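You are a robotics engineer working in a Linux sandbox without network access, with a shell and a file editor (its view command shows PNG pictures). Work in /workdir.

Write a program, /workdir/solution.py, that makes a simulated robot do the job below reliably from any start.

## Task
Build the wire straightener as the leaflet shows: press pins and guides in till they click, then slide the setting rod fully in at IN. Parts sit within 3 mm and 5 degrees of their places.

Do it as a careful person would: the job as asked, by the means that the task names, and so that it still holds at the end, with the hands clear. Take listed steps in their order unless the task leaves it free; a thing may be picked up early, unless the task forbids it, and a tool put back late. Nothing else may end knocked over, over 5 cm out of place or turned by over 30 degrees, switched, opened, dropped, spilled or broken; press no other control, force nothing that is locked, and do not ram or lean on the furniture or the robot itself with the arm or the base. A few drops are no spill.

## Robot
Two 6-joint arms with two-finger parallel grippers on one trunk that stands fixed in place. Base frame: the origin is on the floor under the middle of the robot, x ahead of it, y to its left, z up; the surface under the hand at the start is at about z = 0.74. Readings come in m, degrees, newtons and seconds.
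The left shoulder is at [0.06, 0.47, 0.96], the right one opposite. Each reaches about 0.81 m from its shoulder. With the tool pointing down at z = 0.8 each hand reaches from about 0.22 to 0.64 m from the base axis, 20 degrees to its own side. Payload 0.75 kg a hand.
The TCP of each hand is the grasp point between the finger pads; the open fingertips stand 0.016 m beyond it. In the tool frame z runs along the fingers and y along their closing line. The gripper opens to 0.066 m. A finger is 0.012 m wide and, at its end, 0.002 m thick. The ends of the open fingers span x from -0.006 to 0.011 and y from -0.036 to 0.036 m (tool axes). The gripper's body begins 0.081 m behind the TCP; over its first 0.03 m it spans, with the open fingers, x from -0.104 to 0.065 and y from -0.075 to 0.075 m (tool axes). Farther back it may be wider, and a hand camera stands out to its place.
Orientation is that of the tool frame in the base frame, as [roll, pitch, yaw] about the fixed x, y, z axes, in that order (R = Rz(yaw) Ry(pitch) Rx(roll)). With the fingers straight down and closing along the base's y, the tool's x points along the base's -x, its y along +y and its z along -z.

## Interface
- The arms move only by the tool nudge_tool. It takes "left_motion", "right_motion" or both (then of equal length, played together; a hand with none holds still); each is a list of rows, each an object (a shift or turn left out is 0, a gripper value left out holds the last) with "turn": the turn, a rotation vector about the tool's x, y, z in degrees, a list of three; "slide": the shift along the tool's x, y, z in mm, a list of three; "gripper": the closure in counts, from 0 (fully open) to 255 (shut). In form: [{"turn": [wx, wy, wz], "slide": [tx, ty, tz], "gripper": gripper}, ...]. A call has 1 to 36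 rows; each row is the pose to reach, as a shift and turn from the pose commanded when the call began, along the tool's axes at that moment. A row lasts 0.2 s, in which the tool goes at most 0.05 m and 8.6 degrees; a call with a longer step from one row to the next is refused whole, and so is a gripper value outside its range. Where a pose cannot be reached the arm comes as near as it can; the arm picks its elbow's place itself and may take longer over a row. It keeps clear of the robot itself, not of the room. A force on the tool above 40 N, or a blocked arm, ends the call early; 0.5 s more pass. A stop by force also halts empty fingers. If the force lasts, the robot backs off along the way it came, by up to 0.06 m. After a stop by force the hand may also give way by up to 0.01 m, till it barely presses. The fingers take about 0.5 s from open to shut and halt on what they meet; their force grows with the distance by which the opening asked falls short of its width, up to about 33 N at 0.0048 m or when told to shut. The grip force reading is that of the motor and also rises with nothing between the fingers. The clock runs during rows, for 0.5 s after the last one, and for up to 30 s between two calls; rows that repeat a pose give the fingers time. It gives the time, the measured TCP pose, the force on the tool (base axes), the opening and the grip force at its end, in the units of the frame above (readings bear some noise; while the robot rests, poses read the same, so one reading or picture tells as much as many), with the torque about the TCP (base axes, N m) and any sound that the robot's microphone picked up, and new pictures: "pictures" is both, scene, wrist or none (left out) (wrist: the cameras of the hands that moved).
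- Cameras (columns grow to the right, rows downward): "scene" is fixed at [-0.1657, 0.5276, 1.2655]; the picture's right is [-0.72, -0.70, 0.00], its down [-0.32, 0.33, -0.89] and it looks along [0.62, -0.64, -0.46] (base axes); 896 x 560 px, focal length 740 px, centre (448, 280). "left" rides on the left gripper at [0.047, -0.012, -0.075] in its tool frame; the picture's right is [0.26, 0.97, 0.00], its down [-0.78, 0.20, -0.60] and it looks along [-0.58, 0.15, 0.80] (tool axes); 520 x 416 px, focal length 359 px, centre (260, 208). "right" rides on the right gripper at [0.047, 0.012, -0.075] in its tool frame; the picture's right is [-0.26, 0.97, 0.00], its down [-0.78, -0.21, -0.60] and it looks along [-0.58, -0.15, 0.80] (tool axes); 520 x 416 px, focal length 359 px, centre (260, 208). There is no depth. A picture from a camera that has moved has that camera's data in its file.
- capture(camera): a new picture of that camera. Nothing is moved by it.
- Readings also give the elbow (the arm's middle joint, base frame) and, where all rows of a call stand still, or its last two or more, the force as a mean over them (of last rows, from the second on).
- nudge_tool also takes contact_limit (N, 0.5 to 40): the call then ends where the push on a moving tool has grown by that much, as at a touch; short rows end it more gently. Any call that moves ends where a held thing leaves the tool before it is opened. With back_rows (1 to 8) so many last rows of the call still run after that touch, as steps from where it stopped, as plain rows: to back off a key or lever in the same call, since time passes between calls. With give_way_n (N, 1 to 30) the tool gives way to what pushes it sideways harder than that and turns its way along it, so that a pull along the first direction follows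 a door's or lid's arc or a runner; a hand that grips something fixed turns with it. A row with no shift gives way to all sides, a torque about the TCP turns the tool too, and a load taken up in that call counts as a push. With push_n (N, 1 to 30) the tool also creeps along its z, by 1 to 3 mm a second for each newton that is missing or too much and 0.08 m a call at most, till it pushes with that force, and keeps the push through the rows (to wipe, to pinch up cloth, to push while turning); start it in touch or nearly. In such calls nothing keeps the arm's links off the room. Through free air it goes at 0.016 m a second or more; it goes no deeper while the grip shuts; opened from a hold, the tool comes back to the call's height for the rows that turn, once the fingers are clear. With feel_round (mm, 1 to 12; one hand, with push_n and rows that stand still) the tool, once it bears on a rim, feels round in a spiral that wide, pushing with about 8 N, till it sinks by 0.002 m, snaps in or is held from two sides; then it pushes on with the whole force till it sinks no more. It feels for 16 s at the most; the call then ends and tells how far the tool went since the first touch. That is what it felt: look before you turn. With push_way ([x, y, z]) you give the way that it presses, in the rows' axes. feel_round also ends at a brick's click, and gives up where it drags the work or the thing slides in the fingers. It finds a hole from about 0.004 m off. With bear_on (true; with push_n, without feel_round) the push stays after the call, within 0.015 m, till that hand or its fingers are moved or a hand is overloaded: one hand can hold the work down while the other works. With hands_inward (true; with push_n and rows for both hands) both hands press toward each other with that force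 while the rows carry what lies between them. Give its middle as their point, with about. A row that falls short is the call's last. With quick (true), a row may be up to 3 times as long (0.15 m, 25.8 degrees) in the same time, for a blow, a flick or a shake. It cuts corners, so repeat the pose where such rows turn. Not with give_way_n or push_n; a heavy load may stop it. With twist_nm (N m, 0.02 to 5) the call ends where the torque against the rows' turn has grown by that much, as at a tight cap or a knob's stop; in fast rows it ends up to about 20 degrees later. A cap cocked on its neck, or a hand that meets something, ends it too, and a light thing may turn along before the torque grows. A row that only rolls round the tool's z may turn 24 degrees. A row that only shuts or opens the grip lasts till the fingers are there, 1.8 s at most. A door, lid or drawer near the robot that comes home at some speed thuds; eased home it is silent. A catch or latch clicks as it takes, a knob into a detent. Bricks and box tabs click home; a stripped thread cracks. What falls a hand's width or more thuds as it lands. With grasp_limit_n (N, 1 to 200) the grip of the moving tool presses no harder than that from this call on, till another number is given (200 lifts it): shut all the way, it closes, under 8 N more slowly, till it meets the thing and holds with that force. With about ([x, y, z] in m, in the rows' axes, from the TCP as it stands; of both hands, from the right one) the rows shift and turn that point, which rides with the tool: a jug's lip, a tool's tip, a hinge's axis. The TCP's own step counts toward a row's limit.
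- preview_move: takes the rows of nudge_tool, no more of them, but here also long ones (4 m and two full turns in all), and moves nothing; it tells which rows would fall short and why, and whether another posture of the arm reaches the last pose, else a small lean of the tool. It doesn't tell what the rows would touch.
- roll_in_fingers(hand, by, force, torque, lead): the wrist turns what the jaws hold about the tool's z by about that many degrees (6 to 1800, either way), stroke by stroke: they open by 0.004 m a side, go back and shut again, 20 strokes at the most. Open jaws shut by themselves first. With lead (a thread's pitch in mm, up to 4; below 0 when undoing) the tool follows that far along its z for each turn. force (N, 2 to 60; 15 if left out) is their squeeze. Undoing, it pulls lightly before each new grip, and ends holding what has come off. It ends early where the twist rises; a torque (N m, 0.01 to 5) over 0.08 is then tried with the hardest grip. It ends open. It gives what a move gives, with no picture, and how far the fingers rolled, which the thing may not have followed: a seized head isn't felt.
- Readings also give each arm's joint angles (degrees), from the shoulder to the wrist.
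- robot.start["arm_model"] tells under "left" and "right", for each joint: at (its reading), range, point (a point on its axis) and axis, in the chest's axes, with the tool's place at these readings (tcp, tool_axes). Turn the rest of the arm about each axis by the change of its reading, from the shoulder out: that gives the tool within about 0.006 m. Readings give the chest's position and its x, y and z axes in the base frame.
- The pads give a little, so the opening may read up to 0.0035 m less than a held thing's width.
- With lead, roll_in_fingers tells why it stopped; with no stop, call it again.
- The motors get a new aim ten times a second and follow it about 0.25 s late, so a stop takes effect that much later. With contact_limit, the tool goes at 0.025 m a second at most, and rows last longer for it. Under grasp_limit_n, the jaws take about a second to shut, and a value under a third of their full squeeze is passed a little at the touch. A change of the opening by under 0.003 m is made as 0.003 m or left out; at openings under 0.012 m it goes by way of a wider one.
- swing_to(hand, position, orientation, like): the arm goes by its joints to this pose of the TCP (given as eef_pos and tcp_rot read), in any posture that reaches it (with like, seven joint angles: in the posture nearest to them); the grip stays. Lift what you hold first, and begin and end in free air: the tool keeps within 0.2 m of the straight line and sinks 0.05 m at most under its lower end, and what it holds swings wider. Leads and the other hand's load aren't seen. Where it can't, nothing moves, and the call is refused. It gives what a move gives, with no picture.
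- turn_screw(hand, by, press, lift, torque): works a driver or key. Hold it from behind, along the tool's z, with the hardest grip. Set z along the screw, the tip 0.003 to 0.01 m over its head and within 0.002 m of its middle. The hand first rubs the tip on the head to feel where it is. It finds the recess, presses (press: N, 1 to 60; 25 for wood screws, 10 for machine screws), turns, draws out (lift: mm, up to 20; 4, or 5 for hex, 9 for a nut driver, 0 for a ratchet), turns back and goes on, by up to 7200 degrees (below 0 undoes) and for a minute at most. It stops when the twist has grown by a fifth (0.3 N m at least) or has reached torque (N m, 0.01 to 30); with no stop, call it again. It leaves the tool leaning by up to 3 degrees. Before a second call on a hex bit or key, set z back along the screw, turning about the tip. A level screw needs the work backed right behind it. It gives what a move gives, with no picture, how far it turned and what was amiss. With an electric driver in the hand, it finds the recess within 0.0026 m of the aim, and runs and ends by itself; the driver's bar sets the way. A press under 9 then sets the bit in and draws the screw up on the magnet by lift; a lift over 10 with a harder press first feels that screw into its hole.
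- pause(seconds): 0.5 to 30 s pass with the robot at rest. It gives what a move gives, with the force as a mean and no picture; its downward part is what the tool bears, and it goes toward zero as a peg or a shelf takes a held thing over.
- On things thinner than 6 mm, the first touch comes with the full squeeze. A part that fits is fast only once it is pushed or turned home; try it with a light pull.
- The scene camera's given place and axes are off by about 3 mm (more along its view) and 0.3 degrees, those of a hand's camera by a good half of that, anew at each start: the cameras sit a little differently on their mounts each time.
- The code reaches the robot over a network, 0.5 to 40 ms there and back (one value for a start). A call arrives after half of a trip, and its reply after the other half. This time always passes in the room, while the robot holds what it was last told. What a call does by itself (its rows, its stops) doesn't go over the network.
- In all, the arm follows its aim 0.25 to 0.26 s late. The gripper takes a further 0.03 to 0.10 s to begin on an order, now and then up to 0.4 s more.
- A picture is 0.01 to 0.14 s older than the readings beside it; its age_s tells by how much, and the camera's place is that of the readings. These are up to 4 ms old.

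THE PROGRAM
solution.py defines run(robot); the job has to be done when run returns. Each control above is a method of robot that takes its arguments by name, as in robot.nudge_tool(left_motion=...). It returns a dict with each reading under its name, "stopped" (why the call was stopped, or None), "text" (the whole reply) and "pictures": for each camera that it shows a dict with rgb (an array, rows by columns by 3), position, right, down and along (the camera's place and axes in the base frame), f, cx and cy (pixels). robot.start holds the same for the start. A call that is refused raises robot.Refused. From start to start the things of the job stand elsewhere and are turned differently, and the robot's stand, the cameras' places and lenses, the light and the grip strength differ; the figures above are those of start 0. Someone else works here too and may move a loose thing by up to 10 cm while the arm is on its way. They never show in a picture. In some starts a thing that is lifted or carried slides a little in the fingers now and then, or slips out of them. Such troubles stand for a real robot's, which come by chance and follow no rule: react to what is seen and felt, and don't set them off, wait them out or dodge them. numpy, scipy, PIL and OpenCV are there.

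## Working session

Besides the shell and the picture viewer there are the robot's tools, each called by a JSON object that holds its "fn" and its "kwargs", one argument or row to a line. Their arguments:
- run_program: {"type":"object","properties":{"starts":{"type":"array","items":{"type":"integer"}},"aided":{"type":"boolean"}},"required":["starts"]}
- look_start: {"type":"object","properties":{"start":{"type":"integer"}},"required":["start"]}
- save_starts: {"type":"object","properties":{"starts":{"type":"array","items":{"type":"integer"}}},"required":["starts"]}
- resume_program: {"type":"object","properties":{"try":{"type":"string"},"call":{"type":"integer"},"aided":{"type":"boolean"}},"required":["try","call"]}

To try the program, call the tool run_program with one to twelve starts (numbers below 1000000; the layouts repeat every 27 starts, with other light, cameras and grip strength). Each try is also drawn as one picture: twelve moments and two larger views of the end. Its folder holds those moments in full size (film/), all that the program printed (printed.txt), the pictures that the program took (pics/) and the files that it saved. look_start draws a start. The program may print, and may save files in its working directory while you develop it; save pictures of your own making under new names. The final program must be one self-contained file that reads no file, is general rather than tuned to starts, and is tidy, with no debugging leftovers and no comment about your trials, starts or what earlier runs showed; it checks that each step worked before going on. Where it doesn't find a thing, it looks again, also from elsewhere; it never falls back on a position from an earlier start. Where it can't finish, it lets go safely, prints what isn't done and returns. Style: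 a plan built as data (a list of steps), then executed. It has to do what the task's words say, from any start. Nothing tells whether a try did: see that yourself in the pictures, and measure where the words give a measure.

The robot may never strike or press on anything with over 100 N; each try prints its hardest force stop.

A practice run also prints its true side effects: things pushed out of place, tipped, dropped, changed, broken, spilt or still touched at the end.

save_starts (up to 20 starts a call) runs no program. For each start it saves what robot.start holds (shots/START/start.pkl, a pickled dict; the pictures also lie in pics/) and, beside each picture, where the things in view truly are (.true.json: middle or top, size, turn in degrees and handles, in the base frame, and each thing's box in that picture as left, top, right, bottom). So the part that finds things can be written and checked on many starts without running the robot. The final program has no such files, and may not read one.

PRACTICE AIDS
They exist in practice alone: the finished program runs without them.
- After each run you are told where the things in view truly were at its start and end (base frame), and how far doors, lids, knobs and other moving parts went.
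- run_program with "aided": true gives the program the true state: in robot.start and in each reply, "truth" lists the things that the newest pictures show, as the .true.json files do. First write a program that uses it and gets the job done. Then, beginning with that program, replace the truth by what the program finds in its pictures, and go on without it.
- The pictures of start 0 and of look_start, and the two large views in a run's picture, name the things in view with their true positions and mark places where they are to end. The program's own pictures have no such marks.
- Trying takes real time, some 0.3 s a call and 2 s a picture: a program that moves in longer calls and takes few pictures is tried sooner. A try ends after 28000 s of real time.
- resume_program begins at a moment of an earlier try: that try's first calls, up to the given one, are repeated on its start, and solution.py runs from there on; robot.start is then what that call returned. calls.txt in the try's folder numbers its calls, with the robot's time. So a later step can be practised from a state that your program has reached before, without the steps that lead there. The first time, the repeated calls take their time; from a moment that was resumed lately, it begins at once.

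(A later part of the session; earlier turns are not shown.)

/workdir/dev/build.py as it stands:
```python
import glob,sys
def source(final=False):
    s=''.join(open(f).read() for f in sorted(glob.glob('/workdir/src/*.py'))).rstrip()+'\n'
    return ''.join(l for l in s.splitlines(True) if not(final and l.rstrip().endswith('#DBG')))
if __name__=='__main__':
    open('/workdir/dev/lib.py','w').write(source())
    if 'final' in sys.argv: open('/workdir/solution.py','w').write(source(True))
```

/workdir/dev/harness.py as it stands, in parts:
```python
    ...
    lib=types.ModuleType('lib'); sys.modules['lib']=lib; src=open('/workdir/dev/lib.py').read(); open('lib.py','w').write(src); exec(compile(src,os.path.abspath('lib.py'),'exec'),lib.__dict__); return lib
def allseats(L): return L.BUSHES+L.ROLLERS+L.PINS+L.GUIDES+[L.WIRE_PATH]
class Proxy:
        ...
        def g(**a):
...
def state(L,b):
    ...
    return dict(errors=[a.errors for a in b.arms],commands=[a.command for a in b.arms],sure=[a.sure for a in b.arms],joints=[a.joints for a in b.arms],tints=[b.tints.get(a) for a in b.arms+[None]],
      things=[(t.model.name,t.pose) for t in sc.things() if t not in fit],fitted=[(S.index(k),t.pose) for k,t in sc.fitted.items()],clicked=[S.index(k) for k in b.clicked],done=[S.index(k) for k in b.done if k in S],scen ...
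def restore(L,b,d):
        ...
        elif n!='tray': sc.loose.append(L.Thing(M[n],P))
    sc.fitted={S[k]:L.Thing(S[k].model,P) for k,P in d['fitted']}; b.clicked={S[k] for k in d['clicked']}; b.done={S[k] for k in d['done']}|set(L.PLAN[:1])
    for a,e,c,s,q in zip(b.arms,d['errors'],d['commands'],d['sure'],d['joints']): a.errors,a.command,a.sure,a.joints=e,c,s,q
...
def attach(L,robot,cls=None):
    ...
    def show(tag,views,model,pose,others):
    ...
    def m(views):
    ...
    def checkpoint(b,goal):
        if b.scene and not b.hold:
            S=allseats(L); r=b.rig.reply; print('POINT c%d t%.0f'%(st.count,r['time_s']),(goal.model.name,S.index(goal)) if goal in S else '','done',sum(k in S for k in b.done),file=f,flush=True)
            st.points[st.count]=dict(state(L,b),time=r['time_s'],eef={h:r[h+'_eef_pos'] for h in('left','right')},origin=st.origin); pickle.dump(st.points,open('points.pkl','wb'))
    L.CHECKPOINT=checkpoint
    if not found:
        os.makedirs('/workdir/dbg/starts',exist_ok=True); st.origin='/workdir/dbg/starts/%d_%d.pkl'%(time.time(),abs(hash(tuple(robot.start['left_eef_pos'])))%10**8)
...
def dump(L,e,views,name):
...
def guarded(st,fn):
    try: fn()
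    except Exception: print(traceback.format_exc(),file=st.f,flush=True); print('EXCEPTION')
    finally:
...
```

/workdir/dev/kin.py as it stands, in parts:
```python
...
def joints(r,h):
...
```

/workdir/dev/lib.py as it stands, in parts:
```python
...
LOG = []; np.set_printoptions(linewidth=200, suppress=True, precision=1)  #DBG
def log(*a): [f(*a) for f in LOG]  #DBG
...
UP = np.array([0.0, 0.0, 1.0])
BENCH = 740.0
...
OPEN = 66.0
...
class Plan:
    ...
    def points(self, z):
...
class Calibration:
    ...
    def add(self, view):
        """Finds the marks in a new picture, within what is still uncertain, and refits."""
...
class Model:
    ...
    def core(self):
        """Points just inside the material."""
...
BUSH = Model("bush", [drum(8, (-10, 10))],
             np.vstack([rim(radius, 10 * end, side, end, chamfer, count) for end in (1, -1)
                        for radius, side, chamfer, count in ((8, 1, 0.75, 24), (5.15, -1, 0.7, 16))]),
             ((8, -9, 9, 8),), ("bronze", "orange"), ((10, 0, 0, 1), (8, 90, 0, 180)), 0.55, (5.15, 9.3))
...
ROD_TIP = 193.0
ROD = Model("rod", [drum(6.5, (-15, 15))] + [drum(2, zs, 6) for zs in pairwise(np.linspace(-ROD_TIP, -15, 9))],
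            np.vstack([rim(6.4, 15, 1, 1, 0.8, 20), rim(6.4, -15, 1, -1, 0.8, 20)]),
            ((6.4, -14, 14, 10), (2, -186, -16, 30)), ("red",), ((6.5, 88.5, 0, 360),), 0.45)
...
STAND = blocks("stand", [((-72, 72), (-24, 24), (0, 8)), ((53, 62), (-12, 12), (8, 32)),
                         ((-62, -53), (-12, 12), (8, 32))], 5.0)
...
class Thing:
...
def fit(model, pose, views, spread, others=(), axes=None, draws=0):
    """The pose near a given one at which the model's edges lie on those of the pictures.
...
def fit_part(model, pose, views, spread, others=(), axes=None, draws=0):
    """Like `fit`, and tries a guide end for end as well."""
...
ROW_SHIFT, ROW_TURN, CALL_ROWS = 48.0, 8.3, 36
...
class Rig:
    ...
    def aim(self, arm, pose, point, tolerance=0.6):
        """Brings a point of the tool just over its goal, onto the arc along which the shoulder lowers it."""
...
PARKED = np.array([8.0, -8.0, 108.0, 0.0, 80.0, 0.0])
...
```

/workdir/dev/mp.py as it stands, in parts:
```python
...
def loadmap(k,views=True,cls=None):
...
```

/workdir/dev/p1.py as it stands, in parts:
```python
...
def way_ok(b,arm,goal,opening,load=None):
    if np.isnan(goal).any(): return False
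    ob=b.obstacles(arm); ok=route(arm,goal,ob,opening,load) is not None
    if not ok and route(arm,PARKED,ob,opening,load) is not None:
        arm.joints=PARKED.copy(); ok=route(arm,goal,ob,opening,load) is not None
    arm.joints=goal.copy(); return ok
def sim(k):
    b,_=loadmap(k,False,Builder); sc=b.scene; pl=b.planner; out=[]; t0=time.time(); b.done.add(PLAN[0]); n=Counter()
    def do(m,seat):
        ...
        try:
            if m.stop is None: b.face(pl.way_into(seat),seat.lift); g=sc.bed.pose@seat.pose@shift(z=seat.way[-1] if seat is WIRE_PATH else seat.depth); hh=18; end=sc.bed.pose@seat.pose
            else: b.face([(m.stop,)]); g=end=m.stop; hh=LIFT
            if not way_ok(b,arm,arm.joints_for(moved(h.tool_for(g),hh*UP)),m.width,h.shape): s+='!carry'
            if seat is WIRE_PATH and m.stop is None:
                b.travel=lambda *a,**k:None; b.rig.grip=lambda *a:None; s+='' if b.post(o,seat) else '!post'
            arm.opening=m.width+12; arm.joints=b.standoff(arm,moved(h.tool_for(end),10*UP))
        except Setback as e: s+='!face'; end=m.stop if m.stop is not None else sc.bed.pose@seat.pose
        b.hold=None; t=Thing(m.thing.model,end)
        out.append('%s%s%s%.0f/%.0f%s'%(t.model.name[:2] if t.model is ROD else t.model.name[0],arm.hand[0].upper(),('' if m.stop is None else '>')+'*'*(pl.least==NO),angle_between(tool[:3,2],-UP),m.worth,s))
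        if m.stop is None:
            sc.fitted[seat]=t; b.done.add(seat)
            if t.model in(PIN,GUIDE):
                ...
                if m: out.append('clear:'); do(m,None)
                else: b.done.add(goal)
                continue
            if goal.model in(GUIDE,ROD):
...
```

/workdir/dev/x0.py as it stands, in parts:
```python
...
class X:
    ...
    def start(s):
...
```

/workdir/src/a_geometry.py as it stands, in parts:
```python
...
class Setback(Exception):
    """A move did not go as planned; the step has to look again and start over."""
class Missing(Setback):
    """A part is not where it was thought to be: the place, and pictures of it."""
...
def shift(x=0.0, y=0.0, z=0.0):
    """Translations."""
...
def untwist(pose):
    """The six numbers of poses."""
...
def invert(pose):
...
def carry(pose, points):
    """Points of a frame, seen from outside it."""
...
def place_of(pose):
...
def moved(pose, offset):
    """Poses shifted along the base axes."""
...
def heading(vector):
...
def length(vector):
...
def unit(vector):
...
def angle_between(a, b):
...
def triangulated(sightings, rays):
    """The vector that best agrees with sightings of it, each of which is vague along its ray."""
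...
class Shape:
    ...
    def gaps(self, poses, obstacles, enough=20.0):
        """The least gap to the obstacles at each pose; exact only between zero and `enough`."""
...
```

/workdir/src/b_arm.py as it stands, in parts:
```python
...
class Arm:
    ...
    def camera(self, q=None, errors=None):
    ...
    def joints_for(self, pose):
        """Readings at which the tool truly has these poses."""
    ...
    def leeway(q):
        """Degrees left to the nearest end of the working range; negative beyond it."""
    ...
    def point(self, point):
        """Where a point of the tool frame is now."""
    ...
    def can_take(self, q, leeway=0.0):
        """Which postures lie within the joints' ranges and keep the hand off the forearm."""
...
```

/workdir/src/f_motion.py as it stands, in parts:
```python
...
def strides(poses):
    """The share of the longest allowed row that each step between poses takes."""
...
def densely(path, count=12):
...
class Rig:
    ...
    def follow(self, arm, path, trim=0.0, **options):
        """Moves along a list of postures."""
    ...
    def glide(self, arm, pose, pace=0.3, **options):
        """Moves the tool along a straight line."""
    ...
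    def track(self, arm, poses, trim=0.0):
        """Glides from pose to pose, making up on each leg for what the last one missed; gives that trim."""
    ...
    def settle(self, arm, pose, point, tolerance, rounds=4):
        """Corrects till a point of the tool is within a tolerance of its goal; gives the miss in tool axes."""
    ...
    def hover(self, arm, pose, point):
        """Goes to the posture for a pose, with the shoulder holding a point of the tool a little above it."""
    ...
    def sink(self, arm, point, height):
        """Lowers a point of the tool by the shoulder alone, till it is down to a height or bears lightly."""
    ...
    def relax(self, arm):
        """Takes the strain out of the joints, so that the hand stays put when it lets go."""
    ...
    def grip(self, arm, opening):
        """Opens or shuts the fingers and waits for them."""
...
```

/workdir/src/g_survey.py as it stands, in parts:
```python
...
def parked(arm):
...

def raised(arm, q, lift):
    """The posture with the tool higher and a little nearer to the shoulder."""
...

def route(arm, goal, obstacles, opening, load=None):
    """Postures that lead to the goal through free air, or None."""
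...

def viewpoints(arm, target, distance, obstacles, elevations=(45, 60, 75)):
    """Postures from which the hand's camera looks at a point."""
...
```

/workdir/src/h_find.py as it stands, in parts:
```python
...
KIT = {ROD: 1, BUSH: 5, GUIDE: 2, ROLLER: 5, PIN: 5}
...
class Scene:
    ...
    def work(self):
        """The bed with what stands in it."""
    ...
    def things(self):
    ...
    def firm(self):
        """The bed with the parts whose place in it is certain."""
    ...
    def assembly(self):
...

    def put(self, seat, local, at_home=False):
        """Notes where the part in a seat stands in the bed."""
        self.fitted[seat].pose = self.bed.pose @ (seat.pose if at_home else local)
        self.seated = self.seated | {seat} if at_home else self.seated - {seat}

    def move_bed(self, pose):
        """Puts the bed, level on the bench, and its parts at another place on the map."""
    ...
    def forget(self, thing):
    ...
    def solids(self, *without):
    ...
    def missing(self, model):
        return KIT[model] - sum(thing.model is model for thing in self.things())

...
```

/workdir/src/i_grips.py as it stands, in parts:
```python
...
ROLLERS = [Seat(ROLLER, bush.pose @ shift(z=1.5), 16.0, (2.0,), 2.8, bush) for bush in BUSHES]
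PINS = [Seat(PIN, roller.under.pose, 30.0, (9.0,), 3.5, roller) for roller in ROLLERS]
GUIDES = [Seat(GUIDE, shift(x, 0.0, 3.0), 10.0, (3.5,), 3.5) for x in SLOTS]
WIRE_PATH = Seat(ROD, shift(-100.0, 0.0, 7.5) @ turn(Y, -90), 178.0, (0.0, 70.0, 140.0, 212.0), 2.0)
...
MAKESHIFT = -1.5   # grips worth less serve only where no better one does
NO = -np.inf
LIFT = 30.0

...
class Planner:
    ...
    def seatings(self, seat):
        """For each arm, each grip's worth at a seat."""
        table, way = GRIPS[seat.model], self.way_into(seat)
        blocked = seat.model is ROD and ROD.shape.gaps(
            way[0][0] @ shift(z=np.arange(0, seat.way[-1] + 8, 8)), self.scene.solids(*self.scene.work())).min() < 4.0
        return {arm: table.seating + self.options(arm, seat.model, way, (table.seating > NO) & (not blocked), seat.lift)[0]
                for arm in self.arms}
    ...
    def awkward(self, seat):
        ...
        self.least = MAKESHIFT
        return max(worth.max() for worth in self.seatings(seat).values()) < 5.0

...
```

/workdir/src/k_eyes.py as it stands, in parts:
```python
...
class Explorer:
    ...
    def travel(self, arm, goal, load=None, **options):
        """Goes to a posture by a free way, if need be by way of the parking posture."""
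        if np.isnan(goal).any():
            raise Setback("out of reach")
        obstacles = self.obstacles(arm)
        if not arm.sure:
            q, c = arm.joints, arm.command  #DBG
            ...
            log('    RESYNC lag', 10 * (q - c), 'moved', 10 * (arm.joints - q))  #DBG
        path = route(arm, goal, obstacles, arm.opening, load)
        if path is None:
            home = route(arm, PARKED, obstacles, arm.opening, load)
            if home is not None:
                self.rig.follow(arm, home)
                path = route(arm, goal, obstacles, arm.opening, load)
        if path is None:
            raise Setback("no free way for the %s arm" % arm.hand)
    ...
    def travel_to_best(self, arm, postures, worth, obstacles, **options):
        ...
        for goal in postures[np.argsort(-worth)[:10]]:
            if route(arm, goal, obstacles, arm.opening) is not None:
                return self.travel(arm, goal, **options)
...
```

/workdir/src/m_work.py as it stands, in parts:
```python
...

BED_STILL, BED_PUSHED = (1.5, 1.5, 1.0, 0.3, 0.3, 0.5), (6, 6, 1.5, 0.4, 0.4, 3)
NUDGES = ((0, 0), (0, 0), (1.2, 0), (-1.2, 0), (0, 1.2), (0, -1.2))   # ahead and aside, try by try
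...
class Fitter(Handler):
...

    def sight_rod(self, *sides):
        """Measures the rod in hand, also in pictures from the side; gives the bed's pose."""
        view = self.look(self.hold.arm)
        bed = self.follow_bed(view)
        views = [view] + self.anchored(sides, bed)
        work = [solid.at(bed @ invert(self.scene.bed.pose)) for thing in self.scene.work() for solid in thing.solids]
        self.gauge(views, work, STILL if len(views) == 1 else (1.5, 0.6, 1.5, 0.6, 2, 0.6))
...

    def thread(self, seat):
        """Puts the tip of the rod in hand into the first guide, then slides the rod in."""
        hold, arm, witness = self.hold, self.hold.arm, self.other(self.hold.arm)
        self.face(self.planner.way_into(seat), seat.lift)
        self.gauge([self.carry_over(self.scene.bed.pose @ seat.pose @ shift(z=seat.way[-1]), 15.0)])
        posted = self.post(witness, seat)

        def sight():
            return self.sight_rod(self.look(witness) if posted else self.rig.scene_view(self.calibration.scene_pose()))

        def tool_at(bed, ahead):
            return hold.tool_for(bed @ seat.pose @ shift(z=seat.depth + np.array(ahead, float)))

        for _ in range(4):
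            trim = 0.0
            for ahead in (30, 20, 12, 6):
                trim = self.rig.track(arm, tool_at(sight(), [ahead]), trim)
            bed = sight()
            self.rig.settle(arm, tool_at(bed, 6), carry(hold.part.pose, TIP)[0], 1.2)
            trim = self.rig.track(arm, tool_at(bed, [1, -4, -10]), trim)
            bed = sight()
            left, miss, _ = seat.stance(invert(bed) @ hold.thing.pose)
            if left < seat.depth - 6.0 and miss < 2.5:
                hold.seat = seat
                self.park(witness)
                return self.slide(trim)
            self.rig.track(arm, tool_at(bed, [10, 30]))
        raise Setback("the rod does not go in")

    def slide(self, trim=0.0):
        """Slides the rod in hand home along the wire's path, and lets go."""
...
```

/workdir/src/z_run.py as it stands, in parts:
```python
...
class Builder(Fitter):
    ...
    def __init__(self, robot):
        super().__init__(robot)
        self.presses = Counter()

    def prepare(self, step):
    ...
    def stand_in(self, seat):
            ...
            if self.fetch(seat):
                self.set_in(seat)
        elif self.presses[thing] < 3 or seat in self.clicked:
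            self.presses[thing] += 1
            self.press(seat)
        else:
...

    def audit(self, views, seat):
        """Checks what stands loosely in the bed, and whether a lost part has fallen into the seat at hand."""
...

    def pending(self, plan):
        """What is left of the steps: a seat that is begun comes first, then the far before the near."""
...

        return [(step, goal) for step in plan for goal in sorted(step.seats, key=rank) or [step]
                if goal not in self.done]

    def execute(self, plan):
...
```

```bash
cd /workdir; python - <<'E'
def sub(f,a,b):
    s=open(f).read(); assert s.count(a)==1,(f,a,s.count(a)); open(f,'w').write(s.replace(a,b))
sub('src/h_find.py','''    def put(self, seat, local, at_home=False):
        """Notes where the part in a seat stands in the bed."""
        self.fitted[seat].pose = self.bed.pose @ (seat.pose if at_home else local)
        self.seated = self.seated | {seat} if at_home else self.seated - {seat}
''','''    def put(self, seat, height):
        """Notes how far from home the part in a seat stands; None if it is at home."""
        self.fitted[seat].pose = self.bed.pose @ seat.pose @ shift(z=height or 0.0)
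        self.seated = self.seated | {seat} if height is None else self.seated - {seat}
''')
f='src/m_work.py'; s=open(f).read()
a=s.index('BED_STILL, BED_PUSHED'); b=s.index('    def sight_rod(')
s=s[:a]+'''BED_STILL, BED_PUSHED = (1.5, 1.5, 1.0, 0.3, 0.3, 0.5), (6, 6, 1.0, 0.3, 0.3, 3)
IN_SEAT, BY_SEAT = (0.4, 0.4, 1.5, 1.5, 1.5, 1), (3, 3, 4, 6, 6, 6)
GENTLY, FIRMLY = (2, 5, 8), (4, 8, 12, 16, 20, 24, 28, 31)   # newtons
TIP = np.array([[0.0, 0.0, -ROD_TIP]])


class Fitter(Handler):
    """Sets parts into the bed and checks them."""

    def __init__(self, robot):
        super().__init__(robot)
        self.presses = Counter()   # how often each part has been pressed

    def screens(self, *without):
        """What may hide things in the bed from a camera."""
        return self.scene.near(self.scene.bed.place, 200.0, *without) + (self.hold.thing.solids if self.hold else [])

    def sight_bed(self, view, pushed=False):
        """The bed's pose as a camera sees it."""
        scene, whole, others = self.scene, self.scene.assembly(), self.screens(*self.scene.firm())
        found = fit(whole, scene.bed.pose, [view], BED_STILL, others, draws=400)
        if pushed and found.support < 0.6:
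            farther = fit(whole, scene.bed.pose, [view], BED_PUSHED, others, draws=1500)
            found = farther if farther.support > found.support + 0.05 else found
        log('  bed', untwist(invert(scene.bed.pose) @ found.pose), '%.2f %d' % (found.support, found.count))  #DBG
        show('bed', [view], whole, found.pose, others)  #DBG
        if found.support < 0.42:
            raise Setback("the bed is not where it was")
        return found.pose

    def follow_bed(self, view):
        """Like `sight_bed`, and brings the map up to date."""
        bed = self.sight_bed(view, pushed=True)
        self.scene.move_bed(bed)
        return bed

    def anchored(self, views, bed):
        """Those pictures that show the bed, with their cameras moved so that they show it at a pose."""
        shifted = []
        for view in views:
            with suppress(Setback):
                shifted.append(view.shifted(bed @ invert(self.sight_bed(view))))
        return shifted

    def measure(self, seat, views):
        """Looks in anchored pictures for a seat's part, along its way in."""
        thing, home = self.scene.fitted[seat], self.scene.bed.pose @ seat.pose
        heights = (invert(home) @ thing.pose)[Z, 3] + np.arange(-9.0, 9.1, 3.0)
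        found = max((fit_part(seat.model, home @ shift(z=height), views, IN_SEAT, self.screens(thing), home, 60)
                     for height in np.unique(heights.clip(0.0, seat.depth))), key=lambda found: found.merit)
        log('  CHECK', seat.model.name, np.array(seat.stance(invert(self.scene.bed.pose) @ found.pose)), '%.2f %d' % (found.support, found.count), len(views))  #DBG
        show('check', views, seat.model, found.pose, self.screens(thing))  #DBG
        return found

    def judge(self, seat, pose):
        """Notes from its measured pose whether a part is at home, stands proud in its seat, or lies loose."""
        scene, thing = self.scene, self.scene.fitted[seat]
        height, miss, tilt = seat.stance(invert(scene.bed.pose) @ pose)
        if height > seat.depth + 1.0 or miss > 3.0 or tilt > 14.0:
            scene.forget(thing)
            scene.loose.append(Thing(thing.model, pose))
        else:
            at_home = height < seat.leeway and tilt < 9.0 and (self.presses[thing] or not seat.clicks)
            scene.put(seat, None if at_home else max(height, 0.0))

    def check(self, seat, view):
        """Judges a part that was just left in its seat, from the hand's picture and one from the side."""
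        scene, bed = self.scene, self.follow_bed(view)
        views = [view.shifted(scene.bed.pose @ invert(bed))] + self.anchored([self.side_view(view.arm)], scene.bed.pose)
        found = self.measure(seat, views)
        if found.support < 0.5 or seat.stance(invert(scene.bed.pose) @ found.pose)[1] > 2.5:
            raise Missing(place_of(found.pose), view)
        self.judge(seat, found.pose)

    def mouth(self, seat, view, bed):
        """The pose at which a part first meets its seat, going by the part beneath if a picture shows that."""
        pose = bed @ seat.pose @ shift(z=seat.depth)
        if seat.under:
            nominal, others = bed @ seat.under.pose, self.screens(self.scene.fitted[seat.under])
            lean = 4.0 if seat.under.model is BUSH else 1.0
            found = fit(seat.under.model, nominal, [view], (0.7, 0.7, 0.3, lean, lean, 0), others, draws=200)
            log('    under', untwist(invert(nominal) @ found.pose), '%.2f %d' % (found.support, found.count))  #DBG
            show('under', [view], seat.under.model, found.pose, others)  #DBG
            if found.support > 0.6 and found.count > 20:
                return found.pose @ invert(nominal) @ pose
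        return pose

    def sight_entry(self, seat):
        """The tool pose that brings the part in hand to its seat's mouth, from two lines of sight."""
        hold, arm = self.hold, self.hold.arm
        view, side = self.look(arm), self.side_view(arm)
        self.gauge([view])
        bed = self.follow_bed(view)
        sightings = [(view, hold.thing.pose, bed)]
        others = self.scene.near(hold.thing.place, 200.0)
        part = fit(seat.model, hold.thing.pose, [side], (1.5, 1.5, 1.5, 0.8, 0.8, 0.8), others, draws=600)
        log('  side', place_of(part.pose) - hold.thing.place, '%.2f %d' % (part.support, part.count))  #DBG
        show('side', [side], seat.model, part.pose, others)  #DBG
        if part.support > 0.5 and part.count > 15:
            with suppress(Setback):
                sightings.append((side, part.pose, self.sight_bed(side)))
        sole = shift(z=seat.model.shape.points[:, Z].min())
        ways = [place_of((self.mouth(seat, view, bed) - part) @ sole) for view, part, bed in sightings]
        way = triangulated(np.array(ways), np.array([view.eye - hold.thing.place for view, *_ in sightings]))
        log('  ENTRY', *ways, way)  #DBG
        pose = bed @ seat.pose @ shift(z=seat.depth)
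        return hold.tool_for(moved(pose, place_of((hold.thing.pose - pose) @ sole) + way))

    def land(self, seat):
        """Lowers the part in hand onto its seat's mouth; gives the tool pose there, or None if it is off."""
        arm, tool = self.hold.arm, self.sight_entry(seat)
        foot = self.hold.foot(seat.pose)
        self.rig.aim(arm, tool, foot, 0.6)
        self.rig.sink(arm, foot, carry(tool, foot[None])[0, Z] - 2.6)
        way = carry(tool, foot[None])[0] - arm.point(foot)
        log('  LANDED', seat.model.name, -way, 'tilt %.0f' % angle_between(tool[:3, Z], -UP))  #DBG
        if way[Z] < 2.2:
            tool, foot = self.sight_entry(seat), self.hold.foot(seat.pose)
            way = carry(tool, foot[None])[0] - arm.point(foot)
        return tool if way[Z] > 2.2 or length(way[:2]) < 1.5 else None

    def set_in(self, seat):
        """Lowers the part in hand into its seat, watched by the other hand, and lets go."""
        hold, arm, mouth = self.hold, self.hold.arm, seat.pose @ shift(z=seat.depth)
        self.face(self.planner.way_into(seat), seat.lift)
        view = self.carry_over(self.scene.bed.pose @ mouth, 18.0)
        self.gauge([view])
        bed, clicks = self.follow_bed(view), self.rig.clicks
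        tool, last = hold.tool_for(bed @ mouth), hold.tool_for(bed @ seat.pose @ shift(z=seat.way[0]))
        self.post(self.other(arm), carry(bed @ mouth @ shift(z=5.0), seat.model.core[::3]),
                  [*arm.joints_for(np.array([moved(tool, 5.0 * UP), last])), self.standoff(arm, moved(last, 10.0 * UP))])
        for _ in range(5):
            self.rig.hover(arm, tool, hold.foot(mouth))
            self.rig.aim(arm, tool, hold.foot(mouth), 2.0)
            entry = self.land(seat)
            if entry is not None:
                sunk = self.rig.bear_down(arm, entry, hold.foot(mouth), seat.depth - seat.way[0], GENTLY)
                log('  SUNK %.1f of %.1f' % (sunk, seat.depth - seat.way[0]))  #DBG
                if sunk > min(0.6 * seat.depth, 3.4):
                    hold.seat = seat
                    view = self.release(Thing(seat.model, self.scene.bed.pose @ mouth @ shift(z=-min(sunk, seat.depth))))
                    return self.scene.put(seat, None) if self.rig.clicks > clicks else self.check(seat, view)
                tool = entry
        self.rig.hover(arm, tool, hold.foot(mouth))
        raise Setback("the %s does not go in" % seat.model.name)

    def press(self, seat):
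        """Presses a part that stands proud with the shut fingertips."""
        thing, clicks = self.scene.fitted[seat], self.rig.clicks
        arm, tool, tip = self.planner.presser(thing)
        self.aimed, grip = [(arm, tool)], invert(self.scene.bed.pose) @ tool
        self.park(self.other(arm))
        self.rig.grip(arm, 36.0)
        tool = self.follow_bed(self.view_from(arm, self.standoff(arm, tool))) @ grip
        height = seat.stance(invert(self.scene.bed.pose) @ thing.pose)[0]
        self.rig.grip(arm, 0.0)
        self.rig.glide(arm, moved(tool, 16.0 * UP), 0.2)
        self.rig.hover(arm, tool, tip)
        self.rig.aim(arm, tool, tip, 1.0)
        self.rig.sink(arm, tip, carry(tool, tip[None])[0, Z] - height - 2.0)
        sunk = self.rig.bear_down(arm, tool, tip, height + 8.0, FIRMLY if seat.clicks else GENTLY)
        log('  PRESSED %.1f of %.1f' % (sunk, height), self.rig.clicks - clicks)  #DBG
        self.presses[thing] += 1
        self.rig.relax(arm)
        self.rig.glide(arm, moved(arm.tool(), 25.0 * UP), 0.2)
        if self.rig.clicks == clicks:
            raise Setback("the %s was not heard to go home" % seat.model.name)
        self.scene.put(seat, None)

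'''+s[b:]
s=s.replace('''    def sight_rod(self, *sides):
        """Measures the rod in hand, also in pictures from the side; gives the bed's pose."""
        view = self.look(self.hold.arm)
        bed = self.follow_bed(view)
        views = [view] + self.anchored(sides, bed)
''','''    def sight_rod(self):
        """Measures the rod in hand, also in a picture from the side; gives the bed's pose."""
        view = self.look(self.hold.arm)
        bed = self.follow_bed(view)
        views = [view] + self.anchored([self.side_view(view.arm)], bed)
''')
a=s.index('    def thread(self'); b=s.index('    def slide(self')
s=s[:a]+'''    def thread(self, seat):
        """Puts the tip of the rod in hand into the first guide, then slides the rod in."""
        hold, arm = self.hold, self.hold.arm

        def tool_at(bed, ahead):
            return hold.tool_for(bed @ seat.pose @ shift(z=seat.depth + np.array(ahead, float)))

        self.face(self.planner.way_into(seat), seat.lift)
        self.gauge([self.carry_over(self.scene.bed.pose @ seat.pose @ shift(z=seat.way[-1]), 15.0)])
        shaft = carry(self.scene.bed.pose @ seat.pose, np.outer([-13, -5, 10, 40], UP))
        self.post(self.other(arm), shaft, arm.joints_for(tool_at(self.scene.bed.pose, [6, 34, -50, -110, -178])))
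        for _ in range(4):
            trim = 0.0
            for ahead in (30, 20, 12, 6):
                trim = self.rig.track(arm, tool_at(self.sight_rod(), [ahead]), trim)
            bed = self.sight_rod()
            self.rig.settle(arm, tool_at(bed, 6), carry(hold.part.pose, TIP)[0], 1.2)
            trim = self.rig.track(arm, tool_at(bed, [1, -4, -10]), trim)
            bed = self.sight_rod()
            left, miss, _ = seat.stance(invert(bed) @ hold.thing.pose)
            if left < seat.depth - 6.0 and miss < 2.5:
                hold.seat = seat
                return self.slide(trim)
            self.rig.track(arm, tool_at(bed, [10, 30]))
        raise Setback("the rod does not go in")

'''+s[b:]
open(f,'w').write(s)
sub('src/i_grips.py','(9.0,), 3.5, roller)','(9.0,), 1.8, roller)'); sub('src/i_grips.py','10.0, (3.5,), 3.5)','10.0, (3.5,), 1.2)')
f='src/i_grips.py'
sub(f,'''        table, way = GRIPS[seat.model], self.way_into(seat)
        blocked = seat.model is ROD and ROD.shape.gaps(
            way[0][0] @ shift(z=np.arange(0, seat.way[-1] + 8, 8)), self.scene.solids(*self.scene.work())).min() < 4.0
''','''        table, way = GRIPS[seat.model], self.way_into(seat)
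        blocked = seat.model.shape.gaps(way[0][0] @ shift(z=np.arange(0, max(seat.way[-1], seat.depth) + 8, 8)),
                                        self.scene.solids(*self.scene.work())).min() < (4.0 if seat.model is ROD else 0.5)
''')
sub(f,'.values()) < 5.0','.values()) < AWKWARD')
sub(f,'NO = -np.inf\n','AWKWARD = 2.0      # with no better grip at a seat, the bed is moved\nNO = -np.inf\n')
f='src/z_run.py'; s=open(f).read()
s=s.replace('''        self.presses = Counter()
''','''        self.done = set()   # the finished steps among those without seats
''').replace('''        elif self.presses[thing] < 3 or seat in self.clicked:
            self.presses[thing] += 1
''','''        elif self.presses[thing] < 3:
''')
a=s.index('    def audit(self'); b=s.index('    def pending(')
s=s[:a]+'''    def audit(self, views, goal):
        """Checks what stands in the bed without having clicked, and whether a part has fallen into the goal."""
        scene, views = self.scene, self.anchored(views, self.scene.bed.pose)
        guess = None
        if isinstance(goal, Seat) and goal not in scene.fitted and goal.model is not ROD:
            guess = scene.fitted[goal] = Thing(goal.model, scene.bed.pose @ goal.pose @ shift(z=goal.way[0]))
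        for seat, thing in reversed(list(scene.fitted.items())):
            if (seat.clicks and seat in scene.seated) or any(top.under is seat for top in scene.fitted):
                continue
            found = self.measure(seat, views)
            if found.support < 0.55 and thing is not guess:
                astray = fit(seat.model, found.pose, views, BY_SEAT, self.screens(thing), draws=1200)
                log('  ASTRAY', np.array(seat.stance(invert(self.scene.bed.pose) @ astray.pose)), '%.2f %d' % (astray.support, astray.count))  #DBG
                found = astray if astray.support > max(0.6, found.support + 0.1) and astray.count > 60 else found
            if found.support > (0.62 if thing is guess else 0.48) and found.count > 25:
                scene.loose = [other for other in scene.loose
                               if other.model is not seat.model or length(other.place - place_of(found.pose)) > 12.0]
                self.judge(seat, found.pose)
            elif found.count > 40 or seat not in scene.seated:
                scene.forget(thing)

    def review(self, views, middle, reach):
        """Brings the map of the loose parts up to date; tells whether none is lost."""
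        scene = self.scene
        scene.weed(views)
        if scene.missing(ROD):
            scene.stand = scene.find_block(STAND, views, BENCH) or scene.stand
            scene.find_rod(views)
        Search(scene, views, middle, reach).run()
        log('REVIEW missing', [scene.missing(model) for model in KIT], 'bed', scene.bed.place, heading(scene.bed.pose[:3, X]))  #DBG
        return not any(map(scene.missing, KIT))

    def recover(self, setback, goal):
        """Comes clear after a setback and looks about, farther afield if something is lost."""
        scene, missing = self.scene, isinstance(setback, Missing)
        place, *views = setback.args if missing else [self.rig.working.point(PAD)]
        self.planner.shunned += [] if missing else self.aimed
        self.aimed = []
        self.come_clear()
        before = scene.bed.place
        close = self.pictures_of(before, 3)
        if not scene.refind_bed(close) and not scene.refind_bed(self.tour(scene.middle)):
            raise Setback("the bed is not to be seen")
        if length(scene.bed.place - before) > 30.0:
            close = self.pictures_of(scene.bed.place, 3)
        self.audit(close, goal)
        views += close + (self.pictures_of(place, 3) if length((place - scene.bed.place)[:2]) > 70.0 else [])
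        if not self.review(views, place, 140.0):
            self.review(views + self.tour(scene.middle), scene.middle, 400.0)

'''+s[b:]
s=s.replace('''        return [(step, goal) for step in plan for goal in sorted(step.seats, key=rank) or [step]
                if goal not in self.done]
''','''        done = self.done | (self.scene.seated if self.scene else set())
        return [(step, goal) for step in plan for goal in sorted(step.seats, key=rank) or [step] if goal not in done]
''').replace("sum(k in S for k in b.done)","")
open(f,'w').write(s)
sub('src/h_find.py','return KIT[model] - sum(thing.model is model for thing in self.things())','return max(0, KIT[model] - sum(thing.model is model for thing in self.things()))')
f='dev/harness.py'
sub(f,"clicked=[S.index(k) for k in b.clicked],done=[S.index(k) for k in b.done if k in S]","done=[S.index(k) for k in sc.seated]")
sub(f,"b.clicked={S[k] for k in d['clicked']}; b.done={S[k] for k in d['done']}|set(L.PLAN[:1])","sc.seated={S[k] for k in d['done']}; b.done=set(L.PLAN[:1])")
sub(f,"sum(k in S for k in b.done)","len(b.scene.seated)")
sub(f,"    L.CHECKPOINT=checkpoint\n","""    L.CHECKPOINT=checkpoint; rec=b.recover; st.setbacks=0; t0=robot.start['time_s']
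    def recover(*a):
        st.setbacks+=1
        if st.setbacks>st.most or b.rig.reply['time_s']-t0>st.limit: raise GiveUp
        return rec(*a)
    b.recover=recover; st.most,st.limit=9,1500
""")
sub(f,"def allseats","class GiveUp(Exception): pass\ndef allseats")
sub(f,"    except Exception: print(traceback","    except GiveUp: print('GAVE UP',file=st.f); print('GAVE UP (dev limit)')\n    except Exception: print(traceback")
f='dev/p1.py'
sub(f,"sc.fitted[seat]=t; b.done.add(seat)","sc.fitted[seat]=t; sc.seated.add(seat)")
sub(f,"""            if seat is WIRE_PATH and m.stop is None:
                b.travel=lambda *a,**k:None; b.rig.grip=lambda *a:None; s+='' if b.post(o,seat) else '!post'
""","""            if m.stop is None:
                def tr(a,g,**k): a.joints=g.copy(); return 1
                b.travel=tr; b.rig.grip=lambda *a:None; o.opening=OPEN; P=sc.bed.pose@seat.pose; del posts[:]
                if seat is WIRE_PATH: b.post(o,carry(P,np.outer([-13,-5,10,40],UP)),arm.joints_for(h.tool_for(P@shift(z=178.+np.array([6,34,-50,-110,-178])))))
                else:
                    last=h.tool_for(P@shift(z=seat.way[0])); b.post(o,carry(g@shift(z=5.),seat.model.core[::3]),[*arm.joints_for(np.array([moved(h.tool_for(g),5*UP),last])),b.standoff(arm,moved(last,10*UP))])
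                s+='!post' if parked(o) else '' if float(posts[0][2])*float(posts[0][4])>.45 else '[%s %s %s]'%tuple(posts[0][2:7:2])
""")
sub(f,"def sim(k):","posts=[]; lib.LOG.append(lambda *a:posts.append(a[0].split()) if 'post' in a[0] else 0)\ndef sim(k):")
sub(f,"b.done.add(goal)\n            if isinstance","b.done.add(goal)\n            if isinstance")
E
python dev/build.py; cd dev; export OMP_NUM_THREADS=1 OPENBLAS_NUM_THREADS=1; (timeout 560 python p1.py 0 1 2 3 4 5 6 7 8 > o1 2>&1 & timeout 560 python p1.py 9 10 11 12 13 14 16 20 25 > o2 2>&1; wait); cat o1 o2
```

```text
0 34s 3 bL45/15 bR35/18 bR35/15 bR32/11 bL*30/13 rL45/11 rR34/13 rL36/13 rL39/8 rL30/14 pR34/16pr40 pR35/18pr30 pL39/17pl30 pL39/15pr20 pR26/12pl20 (-inf) Hl-56 (5.6) gR>*1/14 (5.6) gR>45/16 (5.6) gR35/15!topr30 (9.5) gR>45/14 (9.5) gR40/13pl10 (8.8) roL19/19
1 33s 2 bR35/18 bL40/16 bL46/15 bL40/17 bL45/11 rR34/13 rL46/12 rL>20/17 rR20/15 rL35/12 rL41/6 pR35/18pr30 pR44/18pr30 pR20/19pr20 pR29/16!carrypr20 pR26/10pr0!pr (-inf) Hr-126 (5.4) gR>2/19!park (5.4) gL40/15pl40 (9.6) gR30/16pr0 (-inf) Hr-90 (9.1) roL18/19
2 37s 2 bR5/20 bR15/19 bL25/19 bL40/17 bL35/16 rL23/15 rL41/13 rL30/14 rL44/10 rL29/12 pR5/20pr0 pR29/15pr10 pR30/15pr20 pR25/13pr0 pR>*23/20 pR49/18pr10 (10.0) gR30/10pr0 (8.8) gR>0/16 (8.8) gR40/14pl10 (9.2) roL18/19
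3 28s 1 bR35/17 bL31/18 bL20/19 bL35/17 bL25/17 rL41/13 rL30/14 rL19/15 rL29/13 rL30/11 pR35/18pr30 pR29/16pl30 pL29/15pl20 pR30/18pl20 pR31/15pl10 (6.7) gR>1/18 (6.7) gR40/12pr20 (9.1) !!no grip takes a guide to its seat!! (9.3) roL18/19
4 34s 5 bR35/18 bR25/19 bR25/19 bL>25/22 bR20/19 bL44/15 rR11/17 rR41/10 rL21/14 rL>30/17 rR20/15 rL40/11 pR35/18pr30 pR20/19pr20 pR35/17pr20 pR44/16pr10 pR30/14pr0 (-inf) Hr64 (-inf) Hr90 (10.0) gR>0/18!park (10.0) gR45/12pr0 (6.4) gR>15/14 (6.4) gL30/11pr30 (9.2) roL>0/21 (9.2) roR29/16!carry
5 31s 4 bR36/18 bR26/19 bR9/19 bR45/14 bR*40/11[0.80 0.44 290] rR30/14 rR26/14 rR9/15 rR40/11 rL>25/18 rR10/15 pR35/18pr30 pR19/19pr20 pR10/20pr10 pR21/13pr20 pR>30/17 pR49/18pr10 (-inf) Hr-93 (5.2) gR>29/15 (5.2) gR20/15pr20 (10.0) gR>15/16 (10.0) gR30/11pr0!pr (8.0) roL27/18!park
6 31s 1 bL40/18 bL25/18 bL15/19[0.97 0.44 290] bL25/18 bL60/14 rL35/13 rL25/14 rL20/15 rL26/13 rL14/14 pR35/18pr30 pL45/17pl20 pL34/16pl10 pR35/18pl20 pL29/16pl10 (6.6) gR31/16!parkpr20 (9.4) gR>29/17 (9.4) gL20/18pl10 (9.3) roL18/19
7 33s 4 bL20/19[0.96 0.44 290] bL15/19 bL4/20 bL24/19 bL30/12 rL51/15 rL9/15 rL5/15 rL31/13 rL31/12 pL20/19pl20 pL30/19pl10 pL34/16pl0 pR>4/21 pL59/17pl10 pR>15/20 pL59/17pl0 (5.0) gR>*45/11 (5.0) gL45/13pl20 (9.9) gR>0/18 (9.9) gL30/12pl0 (9.3) roL25/19!park
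8 37s 4 bL40/18 bL25/19 bL40/16 bL35/16 bR*35/13 rL51/16 rL24/15 rR19/14 rR24/13 rL10/16 pR39/17pr30 pR39/17pl20 pR29/15pr10 pR30/15pr20 pR>*23/20 pR44/18pl10 (-inf) Hr94 (9.7) gR>0/17 (9.7) gR45/12pr0 (9.5) gR>*1/12!park (9.5) gL45/11pl0 (9.2) roR>18/20 (-inf) Hr90 (-inf) !!no grip takes a rod to its seat!!
9 35s 3 bR30/18 bL40/17 bL30/18 bR40/15 bR*30/12 rR29/14 rL40/13 rL26/14 rL40/10 rL>*30/13 rL30/14 pR25/19pr30 pR40/18pr40 pR25/14pl20 pR19/10pr20 pR>*11/19 pR44/18pl20 (8.2) gR30/10pr10 (8.3) gR>*30/12!park (8.3) gL30/13pl10 (9.2) roL18/19
10 38s 5 bL41/17 bL39/17 bL30/19 bR40/17 bL34/18 rL41/13 rL40/12 rL30/14 rL45/10 rL30/12 pR>40/20 pL34/16pl30 pR25/14pl40 pR>25/20 pL44/17pl30 pR40/17pr40 pR>26/20 pL44/17pl30 (5.6) gR>4/19 (5.6) gL35/15pl30 (7.7) gR>*29/12 (7.7) gR50/11pr30 (-inf) Hl-102 (9.2) roL18/19
11 35s 4 bL40/17 bR30/18 bR20/19 bL34/17 bL50/14 rL40/13 rL45/9 rL>5/17 rR20/16 rL39/12 rL46/7 pR40/17pr40 pR30/18pr30 pR15/19pr20 pR24/16pr20 pR49/15!parkpr20 (5.0) gR>*0/13 (5.0) gR>45/15 (5.0) gL35/15pl30 (9.4) gR>30/14 (9.4) gR40/12pr10 (8.9) roL18/18
12 31s 2 clear: rL>*46/9 bL35/18 bL25/19 bL15/19[0.96 0.44 290] bL25/17 bL30/12 rL40/14 rL31/14 rL19/15 rL25/14 rL14/14 pR35/18pr30 pL44/17pl20 pL29/16pl10 pR30/18pl20 pR34/16pl10 (6.8) gR41/16pr20 (9.4) gR>1/17 (9.4) gL30/12pl10 (9.3) roL18/19!park
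13 32s 1 bR15/19 bL30/18 bL15/19 bL30/18 bL15/19 rL50/15 rL30/15 rL20/15 rR11/14 rL21/14 pR15/19pr10 pR25/19pr20 pR35/18pl10 pR41/16pr10 pR44/15pl10 (9.4) gR30/11pr0!pr (9.5) gR>0/16 (9.5) gL30/11pl0!pr (9.1) roL18/19!park
14 23s 1 bR35/17 bL40/16 bL35/18 bL*40/11 bR*50/10 rR36/13 rL17/16 rL30/13 rR46/10 rL30/12 pR35/18pr30 pL29/16pl40 pR50/14pl30 pR45/15pr30 pR27/10pl20 (5.8) gR35/10pr20 (7.2) gR>0/17 (7.2) gL35/12pl20 (9.2) roL18/19
16 28s 4 bR35/18 bL35/17 bL40/16 bL25/19 bR40/8 rL20/14 rL35/14 rR45/10 rL20/14 rL24/7 pR30/18pr30 pR35/18pr30 pR30/14pr20 pR40/13pl20 pR>4/21 pR44/18pl20 (5.7) gR>*0/12 (5.7) gR>40/17 (5.7) gR25/15pr20 (9.5) gR>31/12 (9.5) gL40/9pl10 (9.0) roL17/19!park
20 28s 3 bR1/20 bR10/20[0.97 0.44 290] bR20/19 bR40/15!post bR*25/13 rR20/15 rR40/12 rR36/11 rL>35/17 rR5/16 rL>5/17 rR5/15 pR0/20pr0 pR54/18pr10 pR29/16[0.68 0.62 290]pr10 pR24/16!postpr0 pR30/15pr0 (9.9) gR30/10pr0 (6.9) gR>*30/11 (6.9) gR15/17pr10 (6.5) roL40/15
25 28s 3 bR40/17 bL30/18 bL20/19 bR41/13 bR>5/20 bL20/19 rL1/16 rL7/18 rL19/15 rL40/12 rL40/11 pR40/18pr40 pR34/16pl30 pR24/14pl20 pR35/18pr30 pR34/16pl20 (5.1) gR>30/15 (5.1) gR45/14pr30 (9.4) gR>1/17 (9.4) gL40/11pl10 (9.2) roL18/19
```

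```bash
cd /workdir; python - <<'E'
def sub(f,a,b):
    s=open(f).read(); assert s.count(a)==1,(f,a,s.count(a)); open(f,'w').write(s.replace(a,b))
sub('src/z_run.py','''                self.set_in(seat)
''','''                self.set_in(seat)
                self.park(self.other(self.rig.working))
''')
f='dev/p1.py'
sub(f,"        b.hold=None; t=Thing","        if not parked(o) and not way_ok(b,o,PARKED,OPEN): s+='!unpost'\n        b.hold=None; t=Thing")
sub(f,"    arm.joints=goal.copy(); return ok","    if not ok: pickle.dump((arm.hand,q0,goal,ob,opening,load,arm.errors),open('../dbg/route_%d.pkl'%(time.time()*1000%1e8),'wb'))\n    arm.joints=goal.copy(); return ok")
sub(f,"    ob=b.obstacles(arm); ok","    q0=arm.joints.copy(); ob=b.obstacles(arm); ok")
E
python dev/build.py; cd dev; export OMP_NUM_THREADS=1 OPENBLAS_NUM_THREADS=1; (timeout 560 python p1.py 0 1 4 5 6  > o1 2>&1 & timeout 560 python p1.py 7 9 11 13 16 > o2 2>&1; wait); cat o1 o2 | grep -oE "^[0-9]+|[^ ]*![^ ]*" | tr '\n' ' '; ls ../dbg/route_*
```

```text
0 gR35/15!topr30 1 pR29/16!carrypr20 4 roR29/16!carry 5 6 7 9 11 13 16 ../dbg/route_85717463.pkl
../dbg/route_85743331.pkl
../dbg/route_85782022.pkl
```

```bash
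cd /workdir/dev; cat > r5.py <<'E'
from mp import *
b,_=loadmap(0,False,Builder)
for f in sorted(glob.glob('../dbg/route_*')):
    hand,q0,goal,ob,opening,load,err=pickle.load(open(f,'rb')); arm=b.arms[hand=='right']; arm.errors=err; arm.joints=q0
    g=lambda q:(arm.gaps(arm.tool(q),opening,ob), load and load.gaps(arm.tool(q),ob))
    print(hand,q0,goal,opening,g(np.array([q0,goal])),place_of(arm.tool(q0)),place_of(arm.tool(goal)),arm.tool(goal)[:3,2])
    for lift in (25,60,100):
        e=np.array([raised(arm,q,lift) for q in (q0,goal)]); print('  ',lift,arm.leeway(e),g(densely(np.array([q0,e[0]]),4)),g(densely(np.array([e[1],goal]),4)))
    t=time.time(); print(route(arm,goal,ob,opening,load),time.time()-t)
E
python r5.py
```

```text
right [ 46.64  57.53  53.08 -25.61 109.31 142.29] [  23.21   49.9    64.54   16.98   97.25 -154.9 ] 36.0 (array([20., 20.]), None) [ 421.53 -200.1   825.81] [ 441.15 -239.82  820.95] [-0.56  0.1  -0.82]
   25 [ 7.84 15.48] (array([20., 20., 20., 20., 20.]), None) (array([20., 20., 20., 20., 20.]), None)
   60 [ 5.99 16.19] (array([20., 20., 20., 20., 20.]), None) (array([20., 20., 20., 20., 20.]), None)
   100 [ 3.09 13.05] (array([20., 20., 20., 20., 20.]), None) (array([20., 20., 20., 20., 20.]), None)
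None 0.11161470413208008
right [  3.81  40.14  87.69  36.96  42.04 -80.72] [29.05 54.58 58.82 55.87 61.42 83.01] 21.6 (array([12.8, 20. ]), array([14.3 , 18.31])) [ 582.17 -354.5   792.54] [517.55 -47.29 838.63] [-0.11  0.76 -0.64]
   25 [29.79 17.48] (array([12.8 , 12.42, 12.03, 11.61, 11.18]), array([14.3, 20. , 20. , 20. , 20. ])) (array([20., 20., 20., 20., 20.]), array([20.  , 20.  , 20.  , 20.  , 18.31]))
   60 [32.7  22.73] (array([12.8 , 11.98, 11.06, 20.  , 20.  ]), array([14.3, 20. , 20. , 20. , 20. ])) (array([20., 20., 20., 20., 20.]), array([20.  , 20.  , 20.  , 20.  , 18.31]))
   100 [36.66 28.16] (array([12.8 , 11.63, 20.  , 20.  , 20.  ]), array([14.3, 20. , 20. , 20. , 20. ])) (array([20., 20., 20., 20., 20.]), array([20.  , 20.  , 20.  , 20.  , 18.31]))
None 0.2915816307067871
right [59.28 53.52 57.98  0.06 38.29 -1.97] [  -2.14   36.61   93.22   35.64   55.63 -114.84] 13 (array([20.  ,  7.65]), array([20.  , 17.28])) [399.9   84.56 806.06] [ 523.32 -393.76  800.88] [-0.    0.5  -0.87]
   25 [18.47 35.41] (array([20., 20., 20., 20., 20.]), array([20., 20., 20., 20., 20.])) (array([10.87,  6.75,  6.81,  4.97,  7.65]), array([18.19, 16.38, 16.69, 16.99, 17.28]))
   60 [23.61 40.81] (array([20., 20., 20., 20., 20.]), array([20., 20., 20., 20., 20.])) (array([20.  , 20.  , 15.08,  6.94,  7.65]), array([20.  , 20.  , 20.  , 16.64, 17.28]))
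   100 [28.88 46.57] (array([20., 20., 20., 20., 20.]), array([20., 20., 20., 20., 20.])) (array([20.  , 20.  , 20.  , 11.87,  7.65]), array([20.  , 20.  , 20.  , 19.33, 17.28]))
None 0.3132321834564209
```

```bash
cd /workdir; python - <<'E'
def sub(f,a,b):
    s=open(f).read(); assert s.count(a)==1,(f,a,s.count(a)); open(f,'w').write(s.replace(a,b))
f='src/g_survey.py'; s=open(f).read(); a=s.index('def raised('); b=s.index('def viewpoints(')
s=s[:a]+'''def raised(arm, q, lift, aside=0.0):
    """The posture with the tool higher and a little nearer to the shoulder."""
    pose = arm.tool(q)
    inward = unit((arm.shoulder - place_of(pose)) * [1, 1, 0])
    return arm.joints_for(moved(pose, lift * (UP + 0.3 * inward + aside * np.cross(UP, inward))))


def ways(arm, goal):
    """Lists of postures that end at the goal, the straightest first, each with the room it should have."""
    ends = arm.joints, goal
    yield [goal], 14.0
    for lift in (25, 60, 100, 150):
        first, last = (raised(arm, q, lift) for q in ends)
        yield [first, last, goal], 14.0
        yield [first, raised(arm, sum(ends) / 2, 1.5 * lift + 30), last, goal], 14.0
    for lift, aside, other_side in product((60, 25, 120), (0.0, -0.4, 0.4), (0.0, -0.4, 0.4)):
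        first, last = raised(arm, arm.joints, lift, aside), raised(arm, goal, lift, other_side)
        high = [np.append(raised(arm, q, 150.0)[:3], [q[3], min(q[4], 70.0), q[5]]) for q in ends]
        yield [first, *high, last, goal], 8.0
        yield [first, PARKED, last, goal], 8.0


def route(arm, goal, obstacles, load=None):
    """Postures that lead to the goal through free air, or None."""
    def gaps(postures):
        poses = arm.tool(postures)
        gap = arm.gaps(poses, arm.opening, obstacles)
        return gap if load is None else np.minimum(gap, load.gaps(poses, obstacles))

    ends = gaps(np.array([arm.joints, goal]))
    for path, room in ways(arm, goal):
        way = densely(np.vstack([arm.joints, path]))
        if (arm.leeway(np.array(path))[:-1] > -4).all() and arm.can_take(way, -5.0).all():
            travelled = np.concatenate([[0], np.cumsum(strides(arm.tool(way)))]) * ROW_SHIFT
            near_ends = ends[:, None] - 14.0 / room + room / 100 * np.array([travelled, travelled[-1] - travelled])
            if (gaps(way) >= np.minimum(room, near_ends.min(0))).all():
                return np.array(path)
    return None


'''+s[b:]; open(f,'w').write(s)
f='src/k_eyes.py'
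sub(f,'''        path = route(arm, goal, obstacles, arm.opening, load)
        if path is None:
            home = route(arm, PARKED, obstacles, arm.opening, load)
            if home is not None:
                self.rig.follow(arm, home)
                path = route(arm, goal, obstacles, arm.opening, load)
''','''        path = route(arm, goal, self.obstacles(arm), load)
''')
sub(f,'''        obstacles = self.obstacles(arm)
        if not arm.sure:''','''        if not arm.sure:''')
sub(f,"by a free way, if need be by way of the parking posture.","by a free way.")
sub(f,"route(arm, goal, obstacles, arm.opening) is not None","route(arm, goal, obstacles) is not None")
f='dev/p1.py'; s=open(f).read(); a=s.index('    q0=arm.joints.copy(); ob'); b=s.index('    if not ok: pickle')
open(f,'w').write(s[:a]+"    q0=arm.joints.copy(); ob=b.obstacles(arm); arm.opening=opening; ok=route(arm,goal,ob,load) is not None\n"+s[b:])
sub('dev/r5.py',"route(arm,goal,ob,opening,load)","route(arm,goal,ob,load)"); sub('dev/r5.py',"arm.joints=q0","arm.joints=q0; arm.opening=opening")
E
python dev/build.py; cd dev; python r5.py | grep -v "^  "; rm ../dbg/route_*
```

```text
right [ 46.64  57.53  53.08 -25.61 109.31 142.29] [  23.21   49.9    64.54   16.98   97.25 -154.9 ] 36.0 (array([20., 20.]), None) [ 421.53 -200.1   825.81] [ 441.15 -239.82  820.95] [-0.56  0.1  -0.82]
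None 0.09348511695861816
right [  3.81  40.14  87.69  36.96  42.04 -80.72] [29.05 54.58 58.82 55.87 61.42 83.01] 21.6 (array([12.8, 20. ]), array([14.3 , 18.31])) [ 582.17 -354.5   792.54] [517.55 -47.29 838.63] [-0.11  0.76 -0.64]
[[  3.48  30.76  91.56  33.55  46.7  -76.35]
 [  2.93  18.54  92.66  36.96  42.04 -80.72]
 [ 27.89  33.92  67.51  55.87  61.42  83.01]
 [ 28.61  45.27  64.74  54.29  63.69  85.94]
 [ 29.05  54.58  58.82  55.87  61.42  83.01]] 0.21072626113891602
right [59.28 53.52 57.98  0.06 38.29 -1.97] [  -2.14   36.61   93.22   35.64   55.63 -114.84] 13 (array([20.  ,  7.65]), array([20.  , 17.28])) [399.9   84.56 806.06] [ 523.32 -393.76  800.88] [-0.    0.5  -0.87]
[[  59.3    44.39   63.5    -0.01   41.9    -1.88]
 [  59.33   33.41   65.61    0.06   38.29   -1.97]
 [  -3.4    14.96   96.81   35.64   55.63 -114.84]
 [   0.48   26.5    97.72   34.25   58.97 -109.06]
 [  -2.14   36.61   93.22   35.64   55.63 -114.84]] 0.24634337425231934
```

```bash
cd /workdir/dev; cat > r6.py <<'E'
from mp import *
b,_=loadmap(0,False,Builder); arm=b.arms[1]
for pitch in (80,90,95,100,105,110,115):
    q=np.tile([40,50,60,0,pitch,0.],(35,1)); q[:,5]=np.arange(-170,171,10); print(pitch,''.join('.' if f else 'X' for f in arm.can_take(q,-5)))
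arm.joints=np.array([ 46.64,57.53,53.08,-25.61,109.31,142.29]); goal=np.array([23.21,49.9,64.54,16.98,97.25,-154.9])
for p,r in list(ways(arm,goal))[9:11]:
    w=densely(np.vstack([arm.joints,p])); print(np.array(p),''.join('.' if f else 'X' for f in arm.can_take(w,-5)))
E
python r6.py
```

```text
80 ...................................
90 ...................................
95 ...................................
100 .X...............................X.
105 XXXX...........................XXXX
110 XXXX...........................XXXX
115 XXXXXX.......................XXXXXX
[[  46.98   47.92   59.86  -25.8   112.02  141.36]
 [  47.54   36.45   63.28  -25.61   70.    142.29]
 [  22.53   30.05   70.76   16.98   70.   -154.9 ]
 [  22.95   40.98   69.27   17.03  101.3  -153.81]
 [  23.21   49.9    64.54   16.98   97.25 -154.9 ]] XXXXXXXXXXXXXXX.................................XXXXX........
[[  46.98   47.92   59.86  -25.8   112.02  141.36]
 [   8.     -8.    108.      0.     80.      0.  ]
 [  22.95   40.98   69.27   17.03  101.3  -153.81]
 [  23.21   49.9    64.54   16.98   97.25 -154.9 ]] XXXXXXXXXXXXX.......................XXXXX........
```

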